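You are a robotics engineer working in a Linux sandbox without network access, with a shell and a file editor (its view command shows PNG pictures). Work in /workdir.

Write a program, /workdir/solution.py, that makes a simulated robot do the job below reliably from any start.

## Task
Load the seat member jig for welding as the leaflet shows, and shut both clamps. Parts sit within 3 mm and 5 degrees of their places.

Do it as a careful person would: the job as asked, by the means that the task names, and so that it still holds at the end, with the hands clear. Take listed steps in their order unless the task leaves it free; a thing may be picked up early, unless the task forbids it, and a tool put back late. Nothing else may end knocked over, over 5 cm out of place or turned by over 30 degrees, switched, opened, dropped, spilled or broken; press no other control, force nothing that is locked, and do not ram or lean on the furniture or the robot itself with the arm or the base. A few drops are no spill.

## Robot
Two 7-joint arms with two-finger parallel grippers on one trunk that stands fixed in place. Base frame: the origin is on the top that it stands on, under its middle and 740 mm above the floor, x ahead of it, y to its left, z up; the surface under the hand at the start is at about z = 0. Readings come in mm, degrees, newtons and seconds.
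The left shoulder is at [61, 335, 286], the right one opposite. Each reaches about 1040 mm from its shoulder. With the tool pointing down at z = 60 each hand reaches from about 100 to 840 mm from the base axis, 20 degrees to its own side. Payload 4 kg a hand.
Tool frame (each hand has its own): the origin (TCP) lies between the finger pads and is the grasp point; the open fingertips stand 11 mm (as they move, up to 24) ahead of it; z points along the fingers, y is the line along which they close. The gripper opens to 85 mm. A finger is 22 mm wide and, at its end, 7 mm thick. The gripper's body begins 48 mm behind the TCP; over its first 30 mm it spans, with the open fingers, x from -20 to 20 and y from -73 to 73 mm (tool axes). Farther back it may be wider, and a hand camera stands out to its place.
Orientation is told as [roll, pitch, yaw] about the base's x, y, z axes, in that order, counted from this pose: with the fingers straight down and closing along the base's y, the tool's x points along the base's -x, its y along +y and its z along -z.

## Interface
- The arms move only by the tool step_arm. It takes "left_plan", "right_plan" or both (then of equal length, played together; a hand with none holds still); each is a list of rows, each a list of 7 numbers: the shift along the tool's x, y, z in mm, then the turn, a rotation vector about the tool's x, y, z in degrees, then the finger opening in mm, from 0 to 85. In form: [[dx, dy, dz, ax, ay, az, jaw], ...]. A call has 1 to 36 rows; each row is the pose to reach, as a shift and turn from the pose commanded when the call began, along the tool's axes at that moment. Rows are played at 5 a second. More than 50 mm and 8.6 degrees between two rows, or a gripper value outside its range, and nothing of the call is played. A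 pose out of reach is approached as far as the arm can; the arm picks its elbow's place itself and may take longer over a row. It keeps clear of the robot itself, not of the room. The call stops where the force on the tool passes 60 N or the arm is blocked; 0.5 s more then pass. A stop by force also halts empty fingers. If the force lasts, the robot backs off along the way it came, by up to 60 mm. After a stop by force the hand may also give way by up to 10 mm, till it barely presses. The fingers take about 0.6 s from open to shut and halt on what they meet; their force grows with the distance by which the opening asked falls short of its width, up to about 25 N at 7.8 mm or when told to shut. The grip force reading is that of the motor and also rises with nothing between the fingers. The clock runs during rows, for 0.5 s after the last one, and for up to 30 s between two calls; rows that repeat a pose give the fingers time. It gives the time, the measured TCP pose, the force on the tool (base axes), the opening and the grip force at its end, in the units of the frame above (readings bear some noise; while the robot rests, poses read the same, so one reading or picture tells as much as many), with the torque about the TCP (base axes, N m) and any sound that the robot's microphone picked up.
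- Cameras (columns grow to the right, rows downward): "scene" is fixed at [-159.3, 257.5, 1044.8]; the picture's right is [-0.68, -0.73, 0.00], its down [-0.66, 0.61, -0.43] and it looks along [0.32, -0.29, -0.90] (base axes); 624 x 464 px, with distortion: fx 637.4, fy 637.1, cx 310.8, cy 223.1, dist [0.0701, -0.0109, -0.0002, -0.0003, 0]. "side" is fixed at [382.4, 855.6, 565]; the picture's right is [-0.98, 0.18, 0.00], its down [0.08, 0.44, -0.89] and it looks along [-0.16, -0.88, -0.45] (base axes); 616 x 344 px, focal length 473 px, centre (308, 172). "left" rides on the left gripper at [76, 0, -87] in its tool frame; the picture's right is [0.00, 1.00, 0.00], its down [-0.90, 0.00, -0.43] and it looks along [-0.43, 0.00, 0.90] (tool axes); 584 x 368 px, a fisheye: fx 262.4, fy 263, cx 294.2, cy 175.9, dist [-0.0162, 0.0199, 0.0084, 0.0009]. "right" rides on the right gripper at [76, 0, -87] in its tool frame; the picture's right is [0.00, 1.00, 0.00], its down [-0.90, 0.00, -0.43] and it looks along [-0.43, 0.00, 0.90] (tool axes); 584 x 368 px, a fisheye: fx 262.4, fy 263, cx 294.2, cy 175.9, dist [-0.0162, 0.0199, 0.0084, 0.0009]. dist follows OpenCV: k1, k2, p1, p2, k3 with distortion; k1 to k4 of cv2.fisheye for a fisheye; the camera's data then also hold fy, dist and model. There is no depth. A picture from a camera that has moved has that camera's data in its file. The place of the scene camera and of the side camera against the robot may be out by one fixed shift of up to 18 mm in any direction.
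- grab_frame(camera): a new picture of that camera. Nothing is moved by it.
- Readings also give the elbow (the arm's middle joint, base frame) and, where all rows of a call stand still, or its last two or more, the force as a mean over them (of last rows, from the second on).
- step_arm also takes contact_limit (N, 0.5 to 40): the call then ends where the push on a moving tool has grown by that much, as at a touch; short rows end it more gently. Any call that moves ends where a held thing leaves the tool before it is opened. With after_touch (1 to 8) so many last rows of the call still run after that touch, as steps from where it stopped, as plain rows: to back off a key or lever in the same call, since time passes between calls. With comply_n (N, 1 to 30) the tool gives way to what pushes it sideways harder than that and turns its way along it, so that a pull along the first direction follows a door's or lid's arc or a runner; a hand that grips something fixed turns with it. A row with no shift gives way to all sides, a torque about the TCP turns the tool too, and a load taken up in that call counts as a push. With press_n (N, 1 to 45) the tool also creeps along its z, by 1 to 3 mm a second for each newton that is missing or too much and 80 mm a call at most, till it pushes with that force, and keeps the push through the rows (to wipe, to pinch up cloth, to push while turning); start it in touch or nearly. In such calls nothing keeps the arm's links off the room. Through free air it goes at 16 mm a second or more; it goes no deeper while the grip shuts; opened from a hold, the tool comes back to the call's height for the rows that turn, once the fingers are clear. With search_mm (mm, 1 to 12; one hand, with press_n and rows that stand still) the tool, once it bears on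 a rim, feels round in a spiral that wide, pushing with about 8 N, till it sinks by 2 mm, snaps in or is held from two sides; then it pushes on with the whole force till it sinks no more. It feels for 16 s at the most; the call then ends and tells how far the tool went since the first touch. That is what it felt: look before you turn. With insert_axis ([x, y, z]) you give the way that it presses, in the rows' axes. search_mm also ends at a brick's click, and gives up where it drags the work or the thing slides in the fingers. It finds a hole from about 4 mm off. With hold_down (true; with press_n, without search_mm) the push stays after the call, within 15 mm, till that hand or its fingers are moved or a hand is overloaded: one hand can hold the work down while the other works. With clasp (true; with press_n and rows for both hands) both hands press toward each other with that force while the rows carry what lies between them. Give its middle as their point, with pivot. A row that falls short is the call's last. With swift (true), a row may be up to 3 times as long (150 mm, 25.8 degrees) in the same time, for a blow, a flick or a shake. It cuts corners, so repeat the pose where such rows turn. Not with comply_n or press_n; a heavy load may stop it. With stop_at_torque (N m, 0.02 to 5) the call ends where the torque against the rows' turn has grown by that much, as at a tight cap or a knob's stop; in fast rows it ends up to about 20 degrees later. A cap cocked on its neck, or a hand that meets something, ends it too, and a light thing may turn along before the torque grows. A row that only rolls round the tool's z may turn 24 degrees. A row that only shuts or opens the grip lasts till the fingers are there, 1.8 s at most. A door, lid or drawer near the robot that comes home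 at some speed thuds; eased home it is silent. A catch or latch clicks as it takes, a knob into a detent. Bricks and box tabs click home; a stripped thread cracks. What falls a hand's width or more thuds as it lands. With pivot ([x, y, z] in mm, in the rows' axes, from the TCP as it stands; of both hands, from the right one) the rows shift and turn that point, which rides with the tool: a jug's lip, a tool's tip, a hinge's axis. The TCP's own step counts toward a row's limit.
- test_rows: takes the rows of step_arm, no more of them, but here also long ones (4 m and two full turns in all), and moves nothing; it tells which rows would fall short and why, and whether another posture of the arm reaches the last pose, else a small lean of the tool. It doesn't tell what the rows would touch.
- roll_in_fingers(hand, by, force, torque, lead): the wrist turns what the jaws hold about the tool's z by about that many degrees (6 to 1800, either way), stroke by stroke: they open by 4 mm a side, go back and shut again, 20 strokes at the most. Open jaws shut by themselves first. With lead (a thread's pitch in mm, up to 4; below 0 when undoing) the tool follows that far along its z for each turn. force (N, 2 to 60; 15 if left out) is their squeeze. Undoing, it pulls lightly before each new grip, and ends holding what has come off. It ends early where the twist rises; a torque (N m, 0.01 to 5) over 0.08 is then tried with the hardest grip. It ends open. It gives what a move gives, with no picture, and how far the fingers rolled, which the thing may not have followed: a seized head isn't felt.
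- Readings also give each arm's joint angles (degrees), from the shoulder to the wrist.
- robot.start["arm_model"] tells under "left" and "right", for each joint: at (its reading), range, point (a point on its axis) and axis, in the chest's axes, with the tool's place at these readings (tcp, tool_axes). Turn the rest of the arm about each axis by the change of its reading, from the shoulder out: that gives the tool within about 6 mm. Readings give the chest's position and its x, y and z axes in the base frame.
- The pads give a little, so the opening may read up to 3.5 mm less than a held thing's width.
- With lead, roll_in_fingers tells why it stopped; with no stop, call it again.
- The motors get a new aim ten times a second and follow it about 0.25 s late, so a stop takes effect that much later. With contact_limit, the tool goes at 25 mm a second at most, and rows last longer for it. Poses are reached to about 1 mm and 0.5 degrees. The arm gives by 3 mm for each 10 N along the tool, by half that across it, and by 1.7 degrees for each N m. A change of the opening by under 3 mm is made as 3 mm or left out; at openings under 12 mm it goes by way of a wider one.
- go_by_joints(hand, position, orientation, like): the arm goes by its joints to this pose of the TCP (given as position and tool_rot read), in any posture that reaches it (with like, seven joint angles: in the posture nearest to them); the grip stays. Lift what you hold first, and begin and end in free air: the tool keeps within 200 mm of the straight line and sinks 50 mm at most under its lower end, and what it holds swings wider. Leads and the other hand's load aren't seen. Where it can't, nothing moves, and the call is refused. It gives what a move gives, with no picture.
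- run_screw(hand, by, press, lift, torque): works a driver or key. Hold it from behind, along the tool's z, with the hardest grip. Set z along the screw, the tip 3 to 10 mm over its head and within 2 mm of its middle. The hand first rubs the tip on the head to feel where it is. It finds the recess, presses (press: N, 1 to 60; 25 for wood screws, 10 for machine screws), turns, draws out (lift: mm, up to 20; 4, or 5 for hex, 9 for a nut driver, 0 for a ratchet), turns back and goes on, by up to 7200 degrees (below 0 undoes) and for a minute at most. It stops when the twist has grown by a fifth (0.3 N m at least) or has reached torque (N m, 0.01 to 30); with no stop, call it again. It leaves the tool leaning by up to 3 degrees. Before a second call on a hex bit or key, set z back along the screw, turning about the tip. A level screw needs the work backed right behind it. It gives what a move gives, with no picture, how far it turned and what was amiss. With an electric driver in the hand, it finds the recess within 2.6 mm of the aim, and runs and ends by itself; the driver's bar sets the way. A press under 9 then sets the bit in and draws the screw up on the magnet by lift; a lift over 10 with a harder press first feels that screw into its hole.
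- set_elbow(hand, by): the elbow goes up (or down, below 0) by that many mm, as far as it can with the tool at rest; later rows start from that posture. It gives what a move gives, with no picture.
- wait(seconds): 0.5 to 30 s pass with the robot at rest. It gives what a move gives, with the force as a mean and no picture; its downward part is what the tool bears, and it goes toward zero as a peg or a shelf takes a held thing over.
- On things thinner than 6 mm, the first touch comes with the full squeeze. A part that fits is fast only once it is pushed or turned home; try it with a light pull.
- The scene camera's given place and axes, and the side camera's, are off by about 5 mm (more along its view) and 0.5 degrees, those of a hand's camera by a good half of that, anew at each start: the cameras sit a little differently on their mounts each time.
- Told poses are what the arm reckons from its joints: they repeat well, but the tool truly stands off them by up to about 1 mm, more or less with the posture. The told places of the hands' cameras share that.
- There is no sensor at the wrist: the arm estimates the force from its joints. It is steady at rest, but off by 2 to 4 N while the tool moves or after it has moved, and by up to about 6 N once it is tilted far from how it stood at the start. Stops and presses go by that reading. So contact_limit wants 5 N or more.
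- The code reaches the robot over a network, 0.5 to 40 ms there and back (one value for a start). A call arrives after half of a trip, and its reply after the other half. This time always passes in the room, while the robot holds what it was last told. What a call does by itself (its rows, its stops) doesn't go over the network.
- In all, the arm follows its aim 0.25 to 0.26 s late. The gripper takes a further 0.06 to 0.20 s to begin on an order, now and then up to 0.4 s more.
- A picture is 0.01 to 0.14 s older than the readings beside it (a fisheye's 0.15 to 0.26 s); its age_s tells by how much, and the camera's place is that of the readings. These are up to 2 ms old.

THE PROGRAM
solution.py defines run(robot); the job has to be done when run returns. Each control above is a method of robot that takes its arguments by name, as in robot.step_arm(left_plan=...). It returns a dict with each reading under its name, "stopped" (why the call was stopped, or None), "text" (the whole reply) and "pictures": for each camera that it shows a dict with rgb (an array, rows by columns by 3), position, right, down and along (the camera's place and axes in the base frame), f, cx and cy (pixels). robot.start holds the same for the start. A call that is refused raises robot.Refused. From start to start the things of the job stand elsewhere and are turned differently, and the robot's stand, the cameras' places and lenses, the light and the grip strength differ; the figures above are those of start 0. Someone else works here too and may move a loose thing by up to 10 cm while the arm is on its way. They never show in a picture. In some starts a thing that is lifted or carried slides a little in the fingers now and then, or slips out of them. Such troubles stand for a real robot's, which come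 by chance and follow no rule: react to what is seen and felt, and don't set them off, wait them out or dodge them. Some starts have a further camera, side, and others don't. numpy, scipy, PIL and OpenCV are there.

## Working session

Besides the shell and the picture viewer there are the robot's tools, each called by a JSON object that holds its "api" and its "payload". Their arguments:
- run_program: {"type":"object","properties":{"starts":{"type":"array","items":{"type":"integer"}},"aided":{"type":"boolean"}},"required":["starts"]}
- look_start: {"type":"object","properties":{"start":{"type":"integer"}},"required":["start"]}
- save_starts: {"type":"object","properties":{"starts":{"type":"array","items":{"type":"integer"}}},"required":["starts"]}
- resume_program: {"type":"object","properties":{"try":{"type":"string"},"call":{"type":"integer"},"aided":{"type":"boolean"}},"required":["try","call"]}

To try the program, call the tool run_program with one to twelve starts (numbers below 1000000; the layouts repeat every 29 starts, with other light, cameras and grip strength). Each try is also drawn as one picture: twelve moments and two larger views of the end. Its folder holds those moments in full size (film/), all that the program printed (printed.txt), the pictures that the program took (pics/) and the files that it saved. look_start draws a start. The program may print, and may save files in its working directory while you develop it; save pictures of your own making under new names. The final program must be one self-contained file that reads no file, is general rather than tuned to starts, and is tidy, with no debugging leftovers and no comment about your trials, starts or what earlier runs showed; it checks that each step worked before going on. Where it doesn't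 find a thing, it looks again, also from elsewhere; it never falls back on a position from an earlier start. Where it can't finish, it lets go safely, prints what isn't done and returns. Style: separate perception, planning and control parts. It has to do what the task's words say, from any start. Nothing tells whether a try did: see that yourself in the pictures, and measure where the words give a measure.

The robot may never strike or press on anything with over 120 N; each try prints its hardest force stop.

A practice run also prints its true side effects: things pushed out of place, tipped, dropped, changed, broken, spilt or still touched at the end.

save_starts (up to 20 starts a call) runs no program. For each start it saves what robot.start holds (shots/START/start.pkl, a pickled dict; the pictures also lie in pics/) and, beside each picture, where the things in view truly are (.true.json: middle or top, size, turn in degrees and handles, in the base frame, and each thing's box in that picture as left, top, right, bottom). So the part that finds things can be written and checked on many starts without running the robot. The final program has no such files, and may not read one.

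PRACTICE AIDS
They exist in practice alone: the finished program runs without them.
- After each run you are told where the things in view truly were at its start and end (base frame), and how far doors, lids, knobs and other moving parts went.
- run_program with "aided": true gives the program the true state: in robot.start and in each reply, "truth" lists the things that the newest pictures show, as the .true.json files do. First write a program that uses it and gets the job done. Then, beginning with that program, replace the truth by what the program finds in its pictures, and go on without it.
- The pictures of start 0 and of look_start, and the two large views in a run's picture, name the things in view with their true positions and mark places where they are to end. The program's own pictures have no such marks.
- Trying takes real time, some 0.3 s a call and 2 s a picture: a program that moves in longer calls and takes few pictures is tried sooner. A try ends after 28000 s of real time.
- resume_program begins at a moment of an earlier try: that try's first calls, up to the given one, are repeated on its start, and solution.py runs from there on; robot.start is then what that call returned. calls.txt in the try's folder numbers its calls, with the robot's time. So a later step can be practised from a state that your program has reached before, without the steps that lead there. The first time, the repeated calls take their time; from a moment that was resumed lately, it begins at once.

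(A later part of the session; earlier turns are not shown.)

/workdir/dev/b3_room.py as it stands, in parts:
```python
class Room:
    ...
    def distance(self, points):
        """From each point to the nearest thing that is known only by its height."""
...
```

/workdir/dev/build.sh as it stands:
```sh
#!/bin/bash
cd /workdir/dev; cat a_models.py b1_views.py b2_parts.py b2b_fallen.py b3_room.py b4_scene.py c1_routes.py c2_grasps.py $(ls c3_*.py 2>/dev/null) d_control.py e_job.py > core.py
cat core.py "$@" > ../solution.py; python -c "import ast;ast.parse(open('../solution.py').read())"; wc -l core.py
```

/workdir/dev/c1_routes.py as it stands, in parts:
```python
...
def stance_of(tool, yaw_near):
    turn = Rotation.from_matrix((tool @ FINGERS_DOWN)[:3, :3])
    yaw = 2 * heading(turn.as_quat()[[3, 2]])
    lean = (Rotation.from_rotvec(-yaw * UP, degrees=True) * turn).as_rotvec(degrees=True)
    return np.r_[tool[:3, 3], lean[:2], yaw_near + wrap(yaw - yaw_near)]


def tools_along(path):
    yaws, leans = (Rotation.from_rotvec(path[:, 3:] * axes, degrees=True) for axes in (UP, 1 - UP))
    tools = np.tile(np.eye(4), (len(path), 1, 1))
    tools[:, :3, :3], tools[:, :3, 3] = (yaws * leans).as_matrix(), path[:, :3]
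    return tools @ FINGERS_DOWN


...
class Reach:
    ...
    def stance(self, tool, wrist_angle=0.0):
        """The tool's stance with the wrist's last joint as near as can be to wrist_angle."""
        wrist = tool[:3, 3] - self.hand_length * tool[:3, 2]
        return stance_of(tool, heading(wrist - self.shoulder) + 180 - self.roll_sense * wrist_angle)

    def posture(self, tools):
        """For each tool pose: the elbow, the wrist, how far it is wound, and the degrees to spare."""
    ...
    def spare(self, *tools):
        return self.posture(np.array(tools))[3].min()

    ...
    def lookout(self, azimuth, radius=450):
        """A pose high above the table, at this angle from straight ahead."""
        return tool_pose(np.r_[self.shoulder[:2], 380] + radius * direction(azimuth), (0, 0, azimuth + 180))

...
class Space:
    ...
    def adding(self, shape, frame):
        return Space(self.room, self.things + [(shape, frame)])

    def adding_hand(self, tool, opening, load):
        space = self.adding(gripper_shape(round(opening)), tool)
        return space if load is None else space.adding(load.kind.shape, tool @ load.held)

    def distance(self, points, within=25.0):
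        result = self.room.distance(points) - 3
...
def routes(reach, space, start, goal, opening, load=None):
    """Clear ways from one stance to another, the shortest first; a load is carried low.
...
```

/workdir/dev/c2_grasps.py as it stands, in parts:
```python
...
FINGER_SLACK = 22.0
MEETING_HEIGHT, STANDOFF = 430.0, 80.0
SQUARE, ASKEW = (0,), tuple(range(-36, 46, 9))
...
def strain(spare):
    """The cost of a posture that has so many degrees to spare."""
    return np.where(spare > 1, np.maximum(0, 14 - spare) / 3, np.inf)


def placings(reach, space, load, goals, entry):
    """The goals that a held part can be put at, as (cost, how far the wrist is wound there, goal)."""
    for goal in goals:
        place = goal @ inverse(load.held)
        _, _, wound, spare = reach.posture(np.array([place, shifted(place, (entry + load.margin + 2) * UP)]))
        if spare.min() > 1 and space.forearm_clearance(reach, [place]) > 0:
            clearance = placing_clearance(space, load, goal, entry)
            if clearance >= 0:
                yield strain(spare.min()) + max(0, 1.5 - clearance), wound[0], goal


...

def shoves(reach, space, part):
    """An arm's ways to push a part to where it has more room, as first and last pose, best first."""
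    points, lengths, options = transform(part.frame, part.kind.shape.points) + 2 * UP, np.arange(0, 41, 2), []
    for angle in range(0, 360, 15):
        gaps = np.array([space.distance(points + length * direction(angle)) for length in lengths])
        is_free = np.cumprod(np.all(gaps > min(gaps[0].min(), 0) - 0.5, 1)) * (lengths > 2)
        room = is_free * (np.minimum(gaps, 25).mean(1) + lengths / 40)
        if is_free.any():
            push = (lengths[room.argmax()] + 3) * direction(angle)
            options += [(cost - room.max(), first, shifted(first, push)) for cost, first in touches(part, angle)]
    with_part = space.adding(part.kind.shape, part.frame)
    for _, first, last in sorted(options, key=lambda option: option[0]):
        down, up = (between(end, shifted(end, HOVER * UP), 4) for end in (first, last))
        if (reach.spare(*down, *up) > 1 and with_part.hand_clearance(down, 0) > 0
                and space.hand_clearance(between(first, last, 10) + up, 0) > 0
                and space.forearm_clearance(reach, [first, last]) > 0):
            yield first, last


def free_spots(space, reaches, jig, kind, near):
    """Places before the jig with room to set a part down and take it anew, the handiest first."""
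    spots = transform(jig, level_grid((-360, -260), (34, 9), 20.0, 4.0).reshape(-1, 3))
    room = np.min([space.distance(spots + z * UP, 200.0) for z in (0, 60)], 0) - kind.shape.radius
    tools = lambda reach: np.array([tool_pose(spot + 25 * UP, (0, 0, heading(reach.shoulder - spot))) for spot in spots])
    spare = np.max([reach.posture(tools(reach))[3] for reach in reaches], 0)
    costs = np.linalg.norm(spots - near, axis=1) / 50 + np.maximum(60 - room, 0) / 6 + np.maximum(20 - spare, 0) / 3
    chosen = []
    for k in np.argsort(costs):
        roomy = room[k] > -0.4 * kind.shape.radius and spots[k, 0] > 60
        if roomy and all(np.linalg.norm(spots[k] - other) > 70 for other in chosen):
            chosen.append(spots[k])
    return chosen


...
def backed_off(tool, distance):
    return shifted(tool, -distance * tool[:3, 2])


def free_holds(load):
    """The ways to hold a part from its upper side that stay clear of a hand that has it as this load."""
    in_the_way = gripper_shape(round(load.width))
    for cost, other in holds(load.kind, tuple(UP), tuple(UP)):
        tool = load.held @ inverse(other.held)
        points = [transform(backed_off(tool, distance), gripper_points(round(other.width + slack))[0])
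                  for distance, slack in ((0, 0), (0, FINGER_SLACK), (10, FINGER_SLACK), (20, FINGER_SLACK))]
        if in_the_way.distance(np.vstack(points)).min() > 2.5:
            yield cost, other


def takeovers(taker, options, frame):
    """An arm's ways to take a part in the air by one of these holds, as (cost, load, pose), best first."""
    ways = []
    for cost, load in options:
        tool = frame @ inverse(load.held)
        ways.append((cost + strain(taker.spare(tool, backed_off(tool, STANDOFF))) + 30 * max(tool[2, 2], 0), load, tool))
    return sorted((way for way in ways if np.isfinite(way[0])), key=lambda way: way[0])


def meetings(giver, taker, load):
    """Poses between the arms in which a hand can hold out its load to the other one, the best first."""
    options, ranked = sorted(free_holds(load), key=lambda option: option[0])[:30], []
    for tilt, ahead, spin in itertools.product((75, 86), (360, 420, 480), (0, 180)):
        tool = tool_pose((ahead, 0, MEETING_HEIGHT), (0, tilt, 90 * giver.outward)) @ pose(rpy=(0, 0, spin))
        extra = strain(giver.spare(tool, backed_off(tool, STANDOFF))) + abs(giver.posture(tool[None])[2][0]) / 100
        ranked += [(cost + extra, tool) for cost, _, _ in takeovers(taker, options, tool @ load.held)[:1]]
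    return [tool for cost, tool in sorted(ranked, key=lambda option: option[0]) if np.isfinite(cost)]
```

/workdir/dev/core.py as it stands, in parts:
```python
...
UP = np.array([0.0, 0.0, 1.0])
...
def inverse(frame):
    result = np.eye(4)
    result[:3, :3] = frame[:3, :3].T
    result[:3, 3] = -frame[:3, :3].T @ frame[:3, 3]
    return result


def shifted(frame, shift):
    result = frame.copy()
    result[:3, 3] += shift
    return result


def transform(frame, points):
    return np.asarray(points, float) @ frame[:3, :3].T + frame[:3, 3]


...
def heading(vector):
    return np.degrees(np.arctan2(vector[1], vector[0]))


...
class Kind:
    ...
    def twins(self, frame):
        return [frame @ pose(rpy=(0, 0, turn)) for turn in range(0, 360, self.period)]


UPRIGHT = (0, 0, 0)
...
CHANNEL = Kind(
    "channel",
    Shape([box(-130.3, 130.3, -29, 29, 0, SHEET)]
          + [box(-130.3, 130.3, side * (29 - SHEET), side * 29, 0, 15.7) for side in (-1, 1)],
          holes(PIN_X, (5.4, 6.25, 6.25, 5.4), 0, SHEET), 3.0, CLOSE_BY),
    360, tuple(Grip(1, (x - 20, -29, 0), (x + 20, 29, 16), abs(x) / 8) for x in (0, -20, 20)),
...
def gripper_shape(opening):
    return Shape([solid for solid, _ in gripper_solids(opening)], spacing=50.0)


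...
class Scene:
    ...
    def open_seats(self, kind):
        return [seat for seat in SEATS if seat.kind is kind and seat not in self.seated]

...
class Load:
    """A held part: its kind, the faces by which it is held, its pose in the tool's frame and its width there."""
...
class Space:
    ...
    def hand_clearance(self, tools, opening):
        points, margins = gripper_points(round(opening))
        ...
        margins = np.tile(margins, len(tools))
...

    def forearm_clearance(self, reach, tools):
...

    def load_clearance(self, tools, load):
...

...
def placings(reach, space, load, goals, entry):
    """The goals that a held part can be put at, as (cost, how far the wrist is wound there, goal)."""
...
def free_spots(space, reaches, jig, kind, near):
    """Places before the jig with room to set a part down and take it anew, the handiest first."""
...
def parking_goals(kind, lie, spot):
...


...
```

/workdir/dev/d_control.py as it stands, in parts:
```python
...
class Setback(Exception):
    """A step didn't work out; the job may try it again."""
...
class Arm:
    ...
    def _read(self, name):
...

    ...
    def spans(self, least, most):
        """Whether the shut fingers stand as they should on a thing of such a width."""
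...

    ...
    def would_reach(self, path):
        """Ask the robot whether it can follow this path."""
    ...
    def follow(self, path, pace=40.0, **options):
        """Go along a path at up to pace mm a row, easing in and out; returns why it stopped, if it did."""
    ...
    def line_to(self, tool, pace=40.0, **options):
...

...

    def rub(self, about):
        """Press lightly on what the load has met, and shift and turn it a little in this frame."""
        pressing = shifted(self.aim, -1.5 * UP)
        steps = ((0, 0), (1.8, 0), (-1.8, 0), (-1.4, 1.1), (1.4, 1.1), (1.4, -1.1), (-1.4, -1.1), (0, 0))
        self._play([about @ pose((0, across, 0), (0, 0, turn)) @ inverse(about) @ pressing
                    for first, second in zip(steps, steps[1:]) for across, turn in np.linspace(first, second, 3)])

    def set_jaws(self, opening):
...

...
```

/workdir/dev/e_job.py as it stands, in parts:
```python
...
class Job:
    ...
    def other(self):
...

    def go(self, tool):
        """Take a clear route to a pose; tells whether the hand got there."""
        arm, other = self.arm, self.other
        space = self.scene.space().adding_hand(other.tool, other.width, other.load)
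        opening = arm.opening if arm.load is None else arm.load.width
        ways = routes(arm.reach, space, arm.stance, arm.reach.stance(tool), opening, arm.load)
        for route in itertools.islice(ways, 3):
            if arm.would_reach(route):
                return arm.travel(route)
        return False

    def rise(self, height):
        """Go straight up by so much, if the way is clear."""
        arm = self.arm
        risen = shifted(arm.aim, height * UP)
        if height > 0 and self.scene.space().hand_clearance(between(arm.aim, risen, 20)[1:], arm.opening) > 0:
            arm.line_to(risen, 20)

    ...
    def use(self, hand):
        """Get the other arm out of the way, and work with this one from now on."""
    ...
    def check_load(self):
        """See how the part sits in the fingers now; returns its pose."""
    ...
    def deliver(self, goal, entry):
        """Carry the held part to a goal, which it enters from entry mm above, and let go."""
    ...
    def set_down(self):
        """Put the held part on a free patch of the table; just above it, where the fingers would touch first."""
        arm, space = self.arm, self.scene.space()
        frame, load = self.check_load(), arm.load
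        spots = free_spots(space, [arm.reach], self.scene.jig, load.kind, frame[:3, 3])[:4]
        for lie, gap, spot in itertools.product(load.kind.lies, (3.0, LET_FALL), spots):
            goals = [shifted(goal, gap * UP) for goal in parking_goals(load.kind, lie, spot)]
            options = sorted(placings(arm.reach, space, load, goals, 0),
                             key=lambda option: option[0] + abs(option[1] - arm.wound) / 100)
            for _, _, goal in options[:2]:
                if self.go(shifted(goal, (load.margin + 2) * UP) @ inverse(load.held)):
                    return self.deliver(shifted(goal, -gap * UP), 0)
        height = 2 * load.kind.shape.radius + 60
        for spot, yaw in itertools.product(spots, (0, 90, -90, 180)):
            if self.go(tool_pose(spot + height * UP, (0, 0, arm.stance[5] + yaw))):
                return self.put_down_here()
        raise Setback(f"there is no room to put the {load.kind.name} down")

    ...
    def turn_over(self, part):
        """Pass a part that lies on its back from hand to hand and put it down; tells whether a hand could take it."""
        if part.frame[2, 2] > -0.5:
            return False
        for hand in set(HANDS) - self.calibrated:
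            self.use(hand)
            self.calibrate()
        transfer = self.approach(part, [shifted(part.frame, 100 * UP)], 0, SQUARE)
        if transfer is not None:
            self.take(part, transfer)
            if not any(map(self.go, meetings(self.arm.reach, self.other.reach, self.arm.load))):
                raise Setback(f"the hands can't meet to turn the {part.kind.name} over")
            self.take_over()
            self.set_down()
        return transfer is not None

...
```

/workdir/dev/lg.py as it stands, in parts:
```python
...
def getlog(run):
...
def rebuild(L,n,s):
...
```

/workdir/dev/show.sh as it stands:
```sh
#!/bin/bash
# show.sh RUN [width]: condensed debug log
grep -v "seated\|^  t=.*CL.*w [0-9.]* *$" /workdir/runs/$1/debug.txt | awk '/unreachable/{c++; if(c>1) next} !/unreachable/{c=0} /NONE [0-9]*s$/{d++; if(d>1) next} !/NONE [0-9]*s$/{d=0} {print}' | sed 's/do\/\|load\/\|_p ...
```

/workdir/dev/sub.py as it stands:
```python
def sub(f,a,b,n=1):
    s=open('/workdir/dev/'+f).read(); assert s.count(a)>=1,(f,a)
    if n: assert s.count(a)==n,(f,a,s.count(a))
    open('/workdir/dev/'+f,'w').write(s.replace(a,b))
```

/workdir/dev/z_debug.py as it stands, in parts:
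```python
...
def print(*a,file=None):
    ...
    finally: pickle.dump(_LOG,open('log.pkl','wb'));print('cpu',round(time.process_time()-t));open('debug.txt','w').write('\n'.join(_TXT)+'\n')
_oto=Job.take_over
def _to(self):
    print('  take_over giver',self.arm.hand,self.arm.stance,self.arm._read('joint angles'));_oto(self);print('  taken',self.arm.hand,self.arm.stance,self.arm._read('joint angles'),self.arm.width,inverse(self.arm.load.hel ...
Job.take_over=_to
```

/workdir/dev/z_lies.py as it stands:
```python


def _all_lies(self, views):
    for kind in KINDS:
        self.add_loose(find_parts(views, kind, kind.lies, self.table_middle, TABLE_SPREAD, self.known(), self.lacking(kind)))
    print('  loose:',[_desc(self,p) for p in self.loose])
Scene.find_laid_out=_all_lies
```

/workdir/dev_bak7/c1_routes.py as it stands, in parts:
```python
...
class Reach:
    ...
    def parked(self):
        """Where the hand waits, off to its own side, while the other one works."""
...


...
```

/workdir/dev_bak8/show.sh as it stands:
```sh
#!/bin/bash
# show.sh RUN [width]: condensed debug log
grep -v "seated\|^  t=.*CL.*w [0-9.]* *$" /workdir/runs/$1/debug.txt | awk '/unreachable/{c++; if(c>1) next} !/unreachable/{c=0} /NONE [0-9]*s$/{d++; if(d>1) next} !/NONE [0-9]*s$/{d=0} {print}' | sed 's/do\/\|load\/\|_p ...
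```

View /workdir/runs/023_start111/film.png

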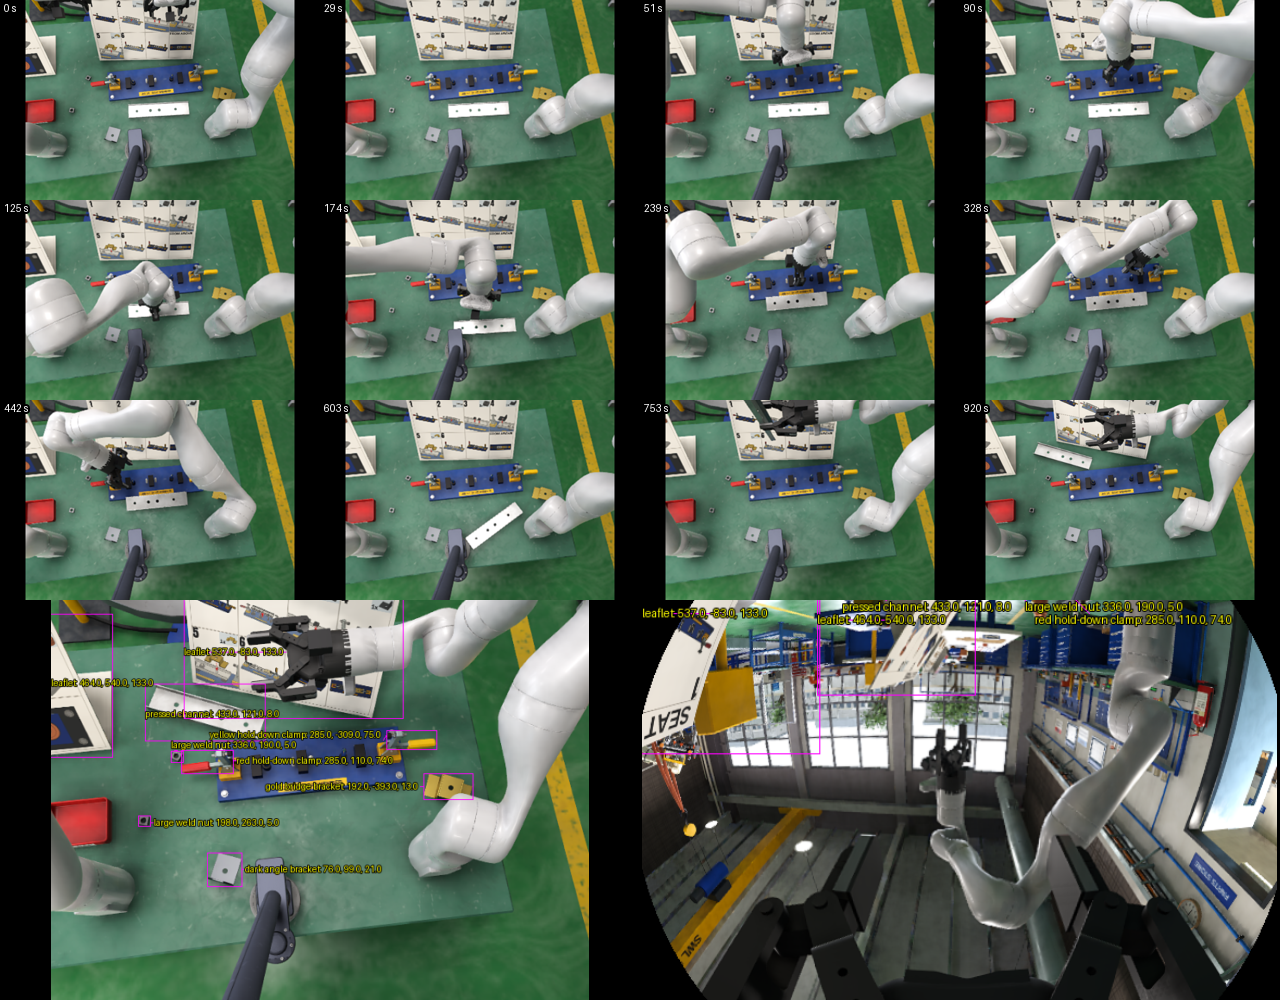

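```bash
cd /workdir && cat > /tmp/p6.py <<'EOF'
import sys,re; sys.path.insert(0,'dev')
from sub import sub
sub('c1_routes.py','''    def adding_hand(self, tool, opening, load):
        space = self.adding(gripper_shape(round(opening)), tool)
        return space if load is None else space.adding(load.kind.shape, tool @ load.held)

''','')
sub('e_job.py','''        arm, other = self.arm, self.other
        space = self.scene.space().adding_hand(other.tool, other.width, other.load)
        opening = arm.opening if arm.load is None else arm.load.width
        ways = routes(arm.reach, space, arm.stance, arm.reach.stance(tool), opening, arm.load)
''','''        arm = self.arm
        opening = arm.opening if arm.load is None else arm.load.width
        ways = routes(arm.reach, self.scene.space(), arm.stance, arm.reach.stance(tool), opening, arm.load)
''')
sub('c2_grasps.py','''def free_holds(load):''','''def way_in(reach, tool):
    """The path on which a hand leans over from its own side to a pose between the arms."""
    near = stance_of(backed_off(tool, STANDOFF), heading(-reach.shoulder * (1, 0, 0)))
    return np.array([np.r_[reach.lookout(0, 420)[:2, 3], MEETING_HEIGHT, 0, 0, near[5]], near, stance_of(tool, near[5])])


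def free_holds(load):'''.replace("heading(-reach.shoulder * (1, 0, 0))","180"))
sub('c2_grasps.py','''        ways.append((cost + strain(taker.spare(tool, backed_off(tool, STANDOFF))) + 30 * max(tool[2, 2], 0), load, tool))
''','''        extra = strain(taker.spare(*tools_along(way_in(taker, tool)))) + 30 * max(tool[2, 2], 0)
        ways.append((cost + extra, load, tool))
''')
sub('c2_grasps.py','''        extra = strain(giver.spare(tool, backed_off(tool, STANDOFF))) + abs(giver.posture(tool[None])[2][0]) / 100
''','''        extra = strain(giver.spare(*tools_along(way_in(giver, tool)))) + abs(giver.posture(tool[None])[2][0]) / 100
''')
sub('c2_grasps.py','MEETING_HEIGHT, STANDOFF = 430.0, 80.0','MEETING_HEIGHT, STANDOFF = 460.0, 80.0')
s=open('dev/e_job.py').read()
a=s.index('            if not any(map(self.go, meetings(');b=s.index('    def shove')
s=s[:a]+'''            self.hand_over()
            self.set_down()
        return transfer is not None

    def lean_in(self, tool):
        """Bring the hand from its own side to a pose between the arms; tells whether it got there."""
        arm, path = self.arm, way_in(self.arm.reach, tool)
        if not self.go(tools_along(path)[0]) or not arm.would_reach(path):
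            return False
        if arm.follow(path[:2], 25) or arm.line_to(tool, 5, contact_limit=10):
            arm.lean_out()
            return False
        return True

    def hand_over(self):
        """Have the other hand take the held part from its far side; the first one lets go once it is gripped."""
        giver, taker, kind = self.arm, self.other, self.arm.load.kind
        if not any(map(self.lean_in, meetings(giver.reach, taker.reach, giver.load))):
            raise Setback(f"the hands can't meet to turn the {kind.name} over")
        frame, self.arm = self.check_load(), taker
        self.parked.clear()
        for _, load, tool in takeovers(taker.reach, free_holds(giver.load), frame)[:6]:
            taker.opening = load.width + FINGER_SLACK
            if self.lean_in(tool):
                taker.set_jaws(0)
                if taker.spans(load.width, load.width):
                    giver.set_jaws(giver.load.width + FINGER_SLACK)
                    giver.load, taker.load = None, load
                    giver.lean_out()
                    taker.lean_out()
                    self.use(taker.hand)
                    return
                taker.set_jaws(load.width + FINGER_SLACK)
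                taker.lean_out()
        giver.lean_out()
        raise Setback(f"the other hand didn't get hold of the {kind.name}")

'''+s[b:]
open('dev/e_job.py','w').write(s)
sub('d_control.py','''    def rub(self, about):''','''    def lean_out(self):
        """Draw back from between the arms to the hand's own side."""
        path = way_in(self.reach, self.aim)[::-1]
        if not self.follow(path[:2], 10):
            self.follow(path[1:], 25)

    def rub(self, about):''')
sub('z_debug.py','''_oto=Job.take_over
def _to(self):
    print('  take_over giver',self.arm.hand,self.arm.stance,self.arm._read('joint angles'));_oto(self);print('  taken',self.arm.hand,self.arm.stance,self.arm._read('joint angles'),self.arm.width,inverse(self.arm.load.held)[:3,3])
Job.take_over=_to
''','''_oto=Job.lean_in
def _to(self,tool):
    r=_oto(self,tool);print('  lean_in',r,self.arm.hand,self.arm.stance,self.arm._read('joint angles'));return r
Job.lean_in=_to
''')
EOF
python /tmp/p6.py; python dev/t50.py | head -4;  dev/build.sh z_debug.py z_lies.py
```

```text
207 chann left [ 0.    0.   -5.59] 12 giver [360.   0. 460.] z[-0.   -1.   -0.07] [-46.18  19.22] | taker c11 ax1 in part [24.5   0.   22.63] z[ 0.    1.   -0.03] [-142.18   15.59] 2s
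207 chann right [ 0.    0.   -5.59] 12 giver [360.   0. 460.] z[-0.    1.   -0.07] [46.14 19.21] | taker c11 ax1 in part [24.5   0.   22.63] z[ 0.   -1.   -0.03] [142.15  15.6 ] 2s
207 chann left [ 1.54  0.   -6.63] 12 giver [480.   0. 460.] z[-0.   -1.   -0.07] [126.86  26.73] | taker c11 ax1 in part [-26.     0.    21.59] z[ 0.    1.   -0.03] [46.56 22.53] 1s
207 chann right [ 1.54  0.   -6.63] 12 giver [480.   0. 460.] z[-0.    1.   -0.07] [-126.88   26.71] | taker c11 ax1 in part [-26.     0.    21.59] z[ 0.   -1.   -0.03] [-46.58  22.55] 2s
2464 core.pyTraceback (most recent call last):
  File "/workdir/dev/t50.py", line 14, in <module>
    print(s,kind.name[:5],g,inverse(load.held)[:3,3],out,f'{time.time()-t0:.0f}s',flush=True)
    ~~~~~^^^^^^^^^^^^^^^^^^^^^^^^^^^^^^^^^^^^^^^^^^^^^^^^^^^^^^^^^^^^^^^^^^^^^^^^^^^^^^^^^^^^
BrokenPipeError: [Errno 32] Broken pipe
Exception ignored on flushing sys.stdout:
BrokenPipeError: [Errno 32] Broken pipe
```

{"api": "resume_program", "payload": {"try": "021_start111", "call": 233, "aided": true}}

```text
start 111: the program ran to its end; ended at 968 s after 139 calls; force stops 0; side effects: none; picture: runs/024_start111/film.png
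truly, at the start (base frame, mm): pressed channel middle [158.0, -102.0, 8.0], turned -93.0 degrees; dark angle bracket middle [76.0, 99.0, 21.0], turned 158.0 degrees; gold bridge bracket middle [192.0, -393.0, 13.0], turned -114.0 degrees; large weld nut middle [336.0, 190.0, 5.0], turned -123.0 degrees; large weld nut middle [198.0, 263.0, 5.0], turned -104.0 degrees; leaflet middle [492.0, -81.0, 133.0], turned -95.0 degrees; yellow hold-down clamp middle [285.0, -309.0, 75.0], turned to 95.0 degrees (shut 0.0, open 95.0); red hold-down clamp middle [285.0, 110.0, 74.0], turned to 95.0 degrees (shut 0.0, open 95.0)
truly, at the end (base frame, mm): pressed channel middle [466.0, -303.0, 8.0], turned -81.0 degrees; dark angle bracket middle [76.0, 99.0, 21.0], turned 158.0 degrees; gold bridge bracket middle [192.0, -393.0, 13.0], turned -114.0 degrees; large weld nut middle [336.0, 190.0, 5.0], turned -123.0 degrees; large weld nut middle [198.0, 263.0, 5.0], turned -104.0 degrees; yellow hold-down clamp middle [285.0, -309.0, 75.0], turned to 95.0 degrees (shut 0.0, open 95.0); leaflet middle [567.0, -75.0, 133.0], turned -78.0 degrees; leaflet middle [464.0, 540.0, 133.0], turned -90.0 degrees
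truly, parts that move: yellow hold-down clamp turns from 0 (shut) to 95 (open) degrees: 95 at the start, 95 to 95 on the way, 95 at the end; red hold-down clamp turns from 0 (shut) to 95 (open) degrees: 95 at the start, 95 to 95 on the way, 95 at the end
there is no room to put the channel down
there is no room to put the channel down
there is no room to put the channel down
there is no room to put the channel down
there is no room to put the channel down
there is no room to put the channel down
there is no room to put the channel down
there is no room to put the channel down
there is no room to put the channel down
there is no room to put the channel down
there is no room to put the channel down
there is no room to put the channel down
loading the channel didn't work out
there is no room to put the channel down
Not done: loading the channel, loading the first weld nut, loading the second weld nut, loading the angle bracket, loading the bri
cpu 204
```

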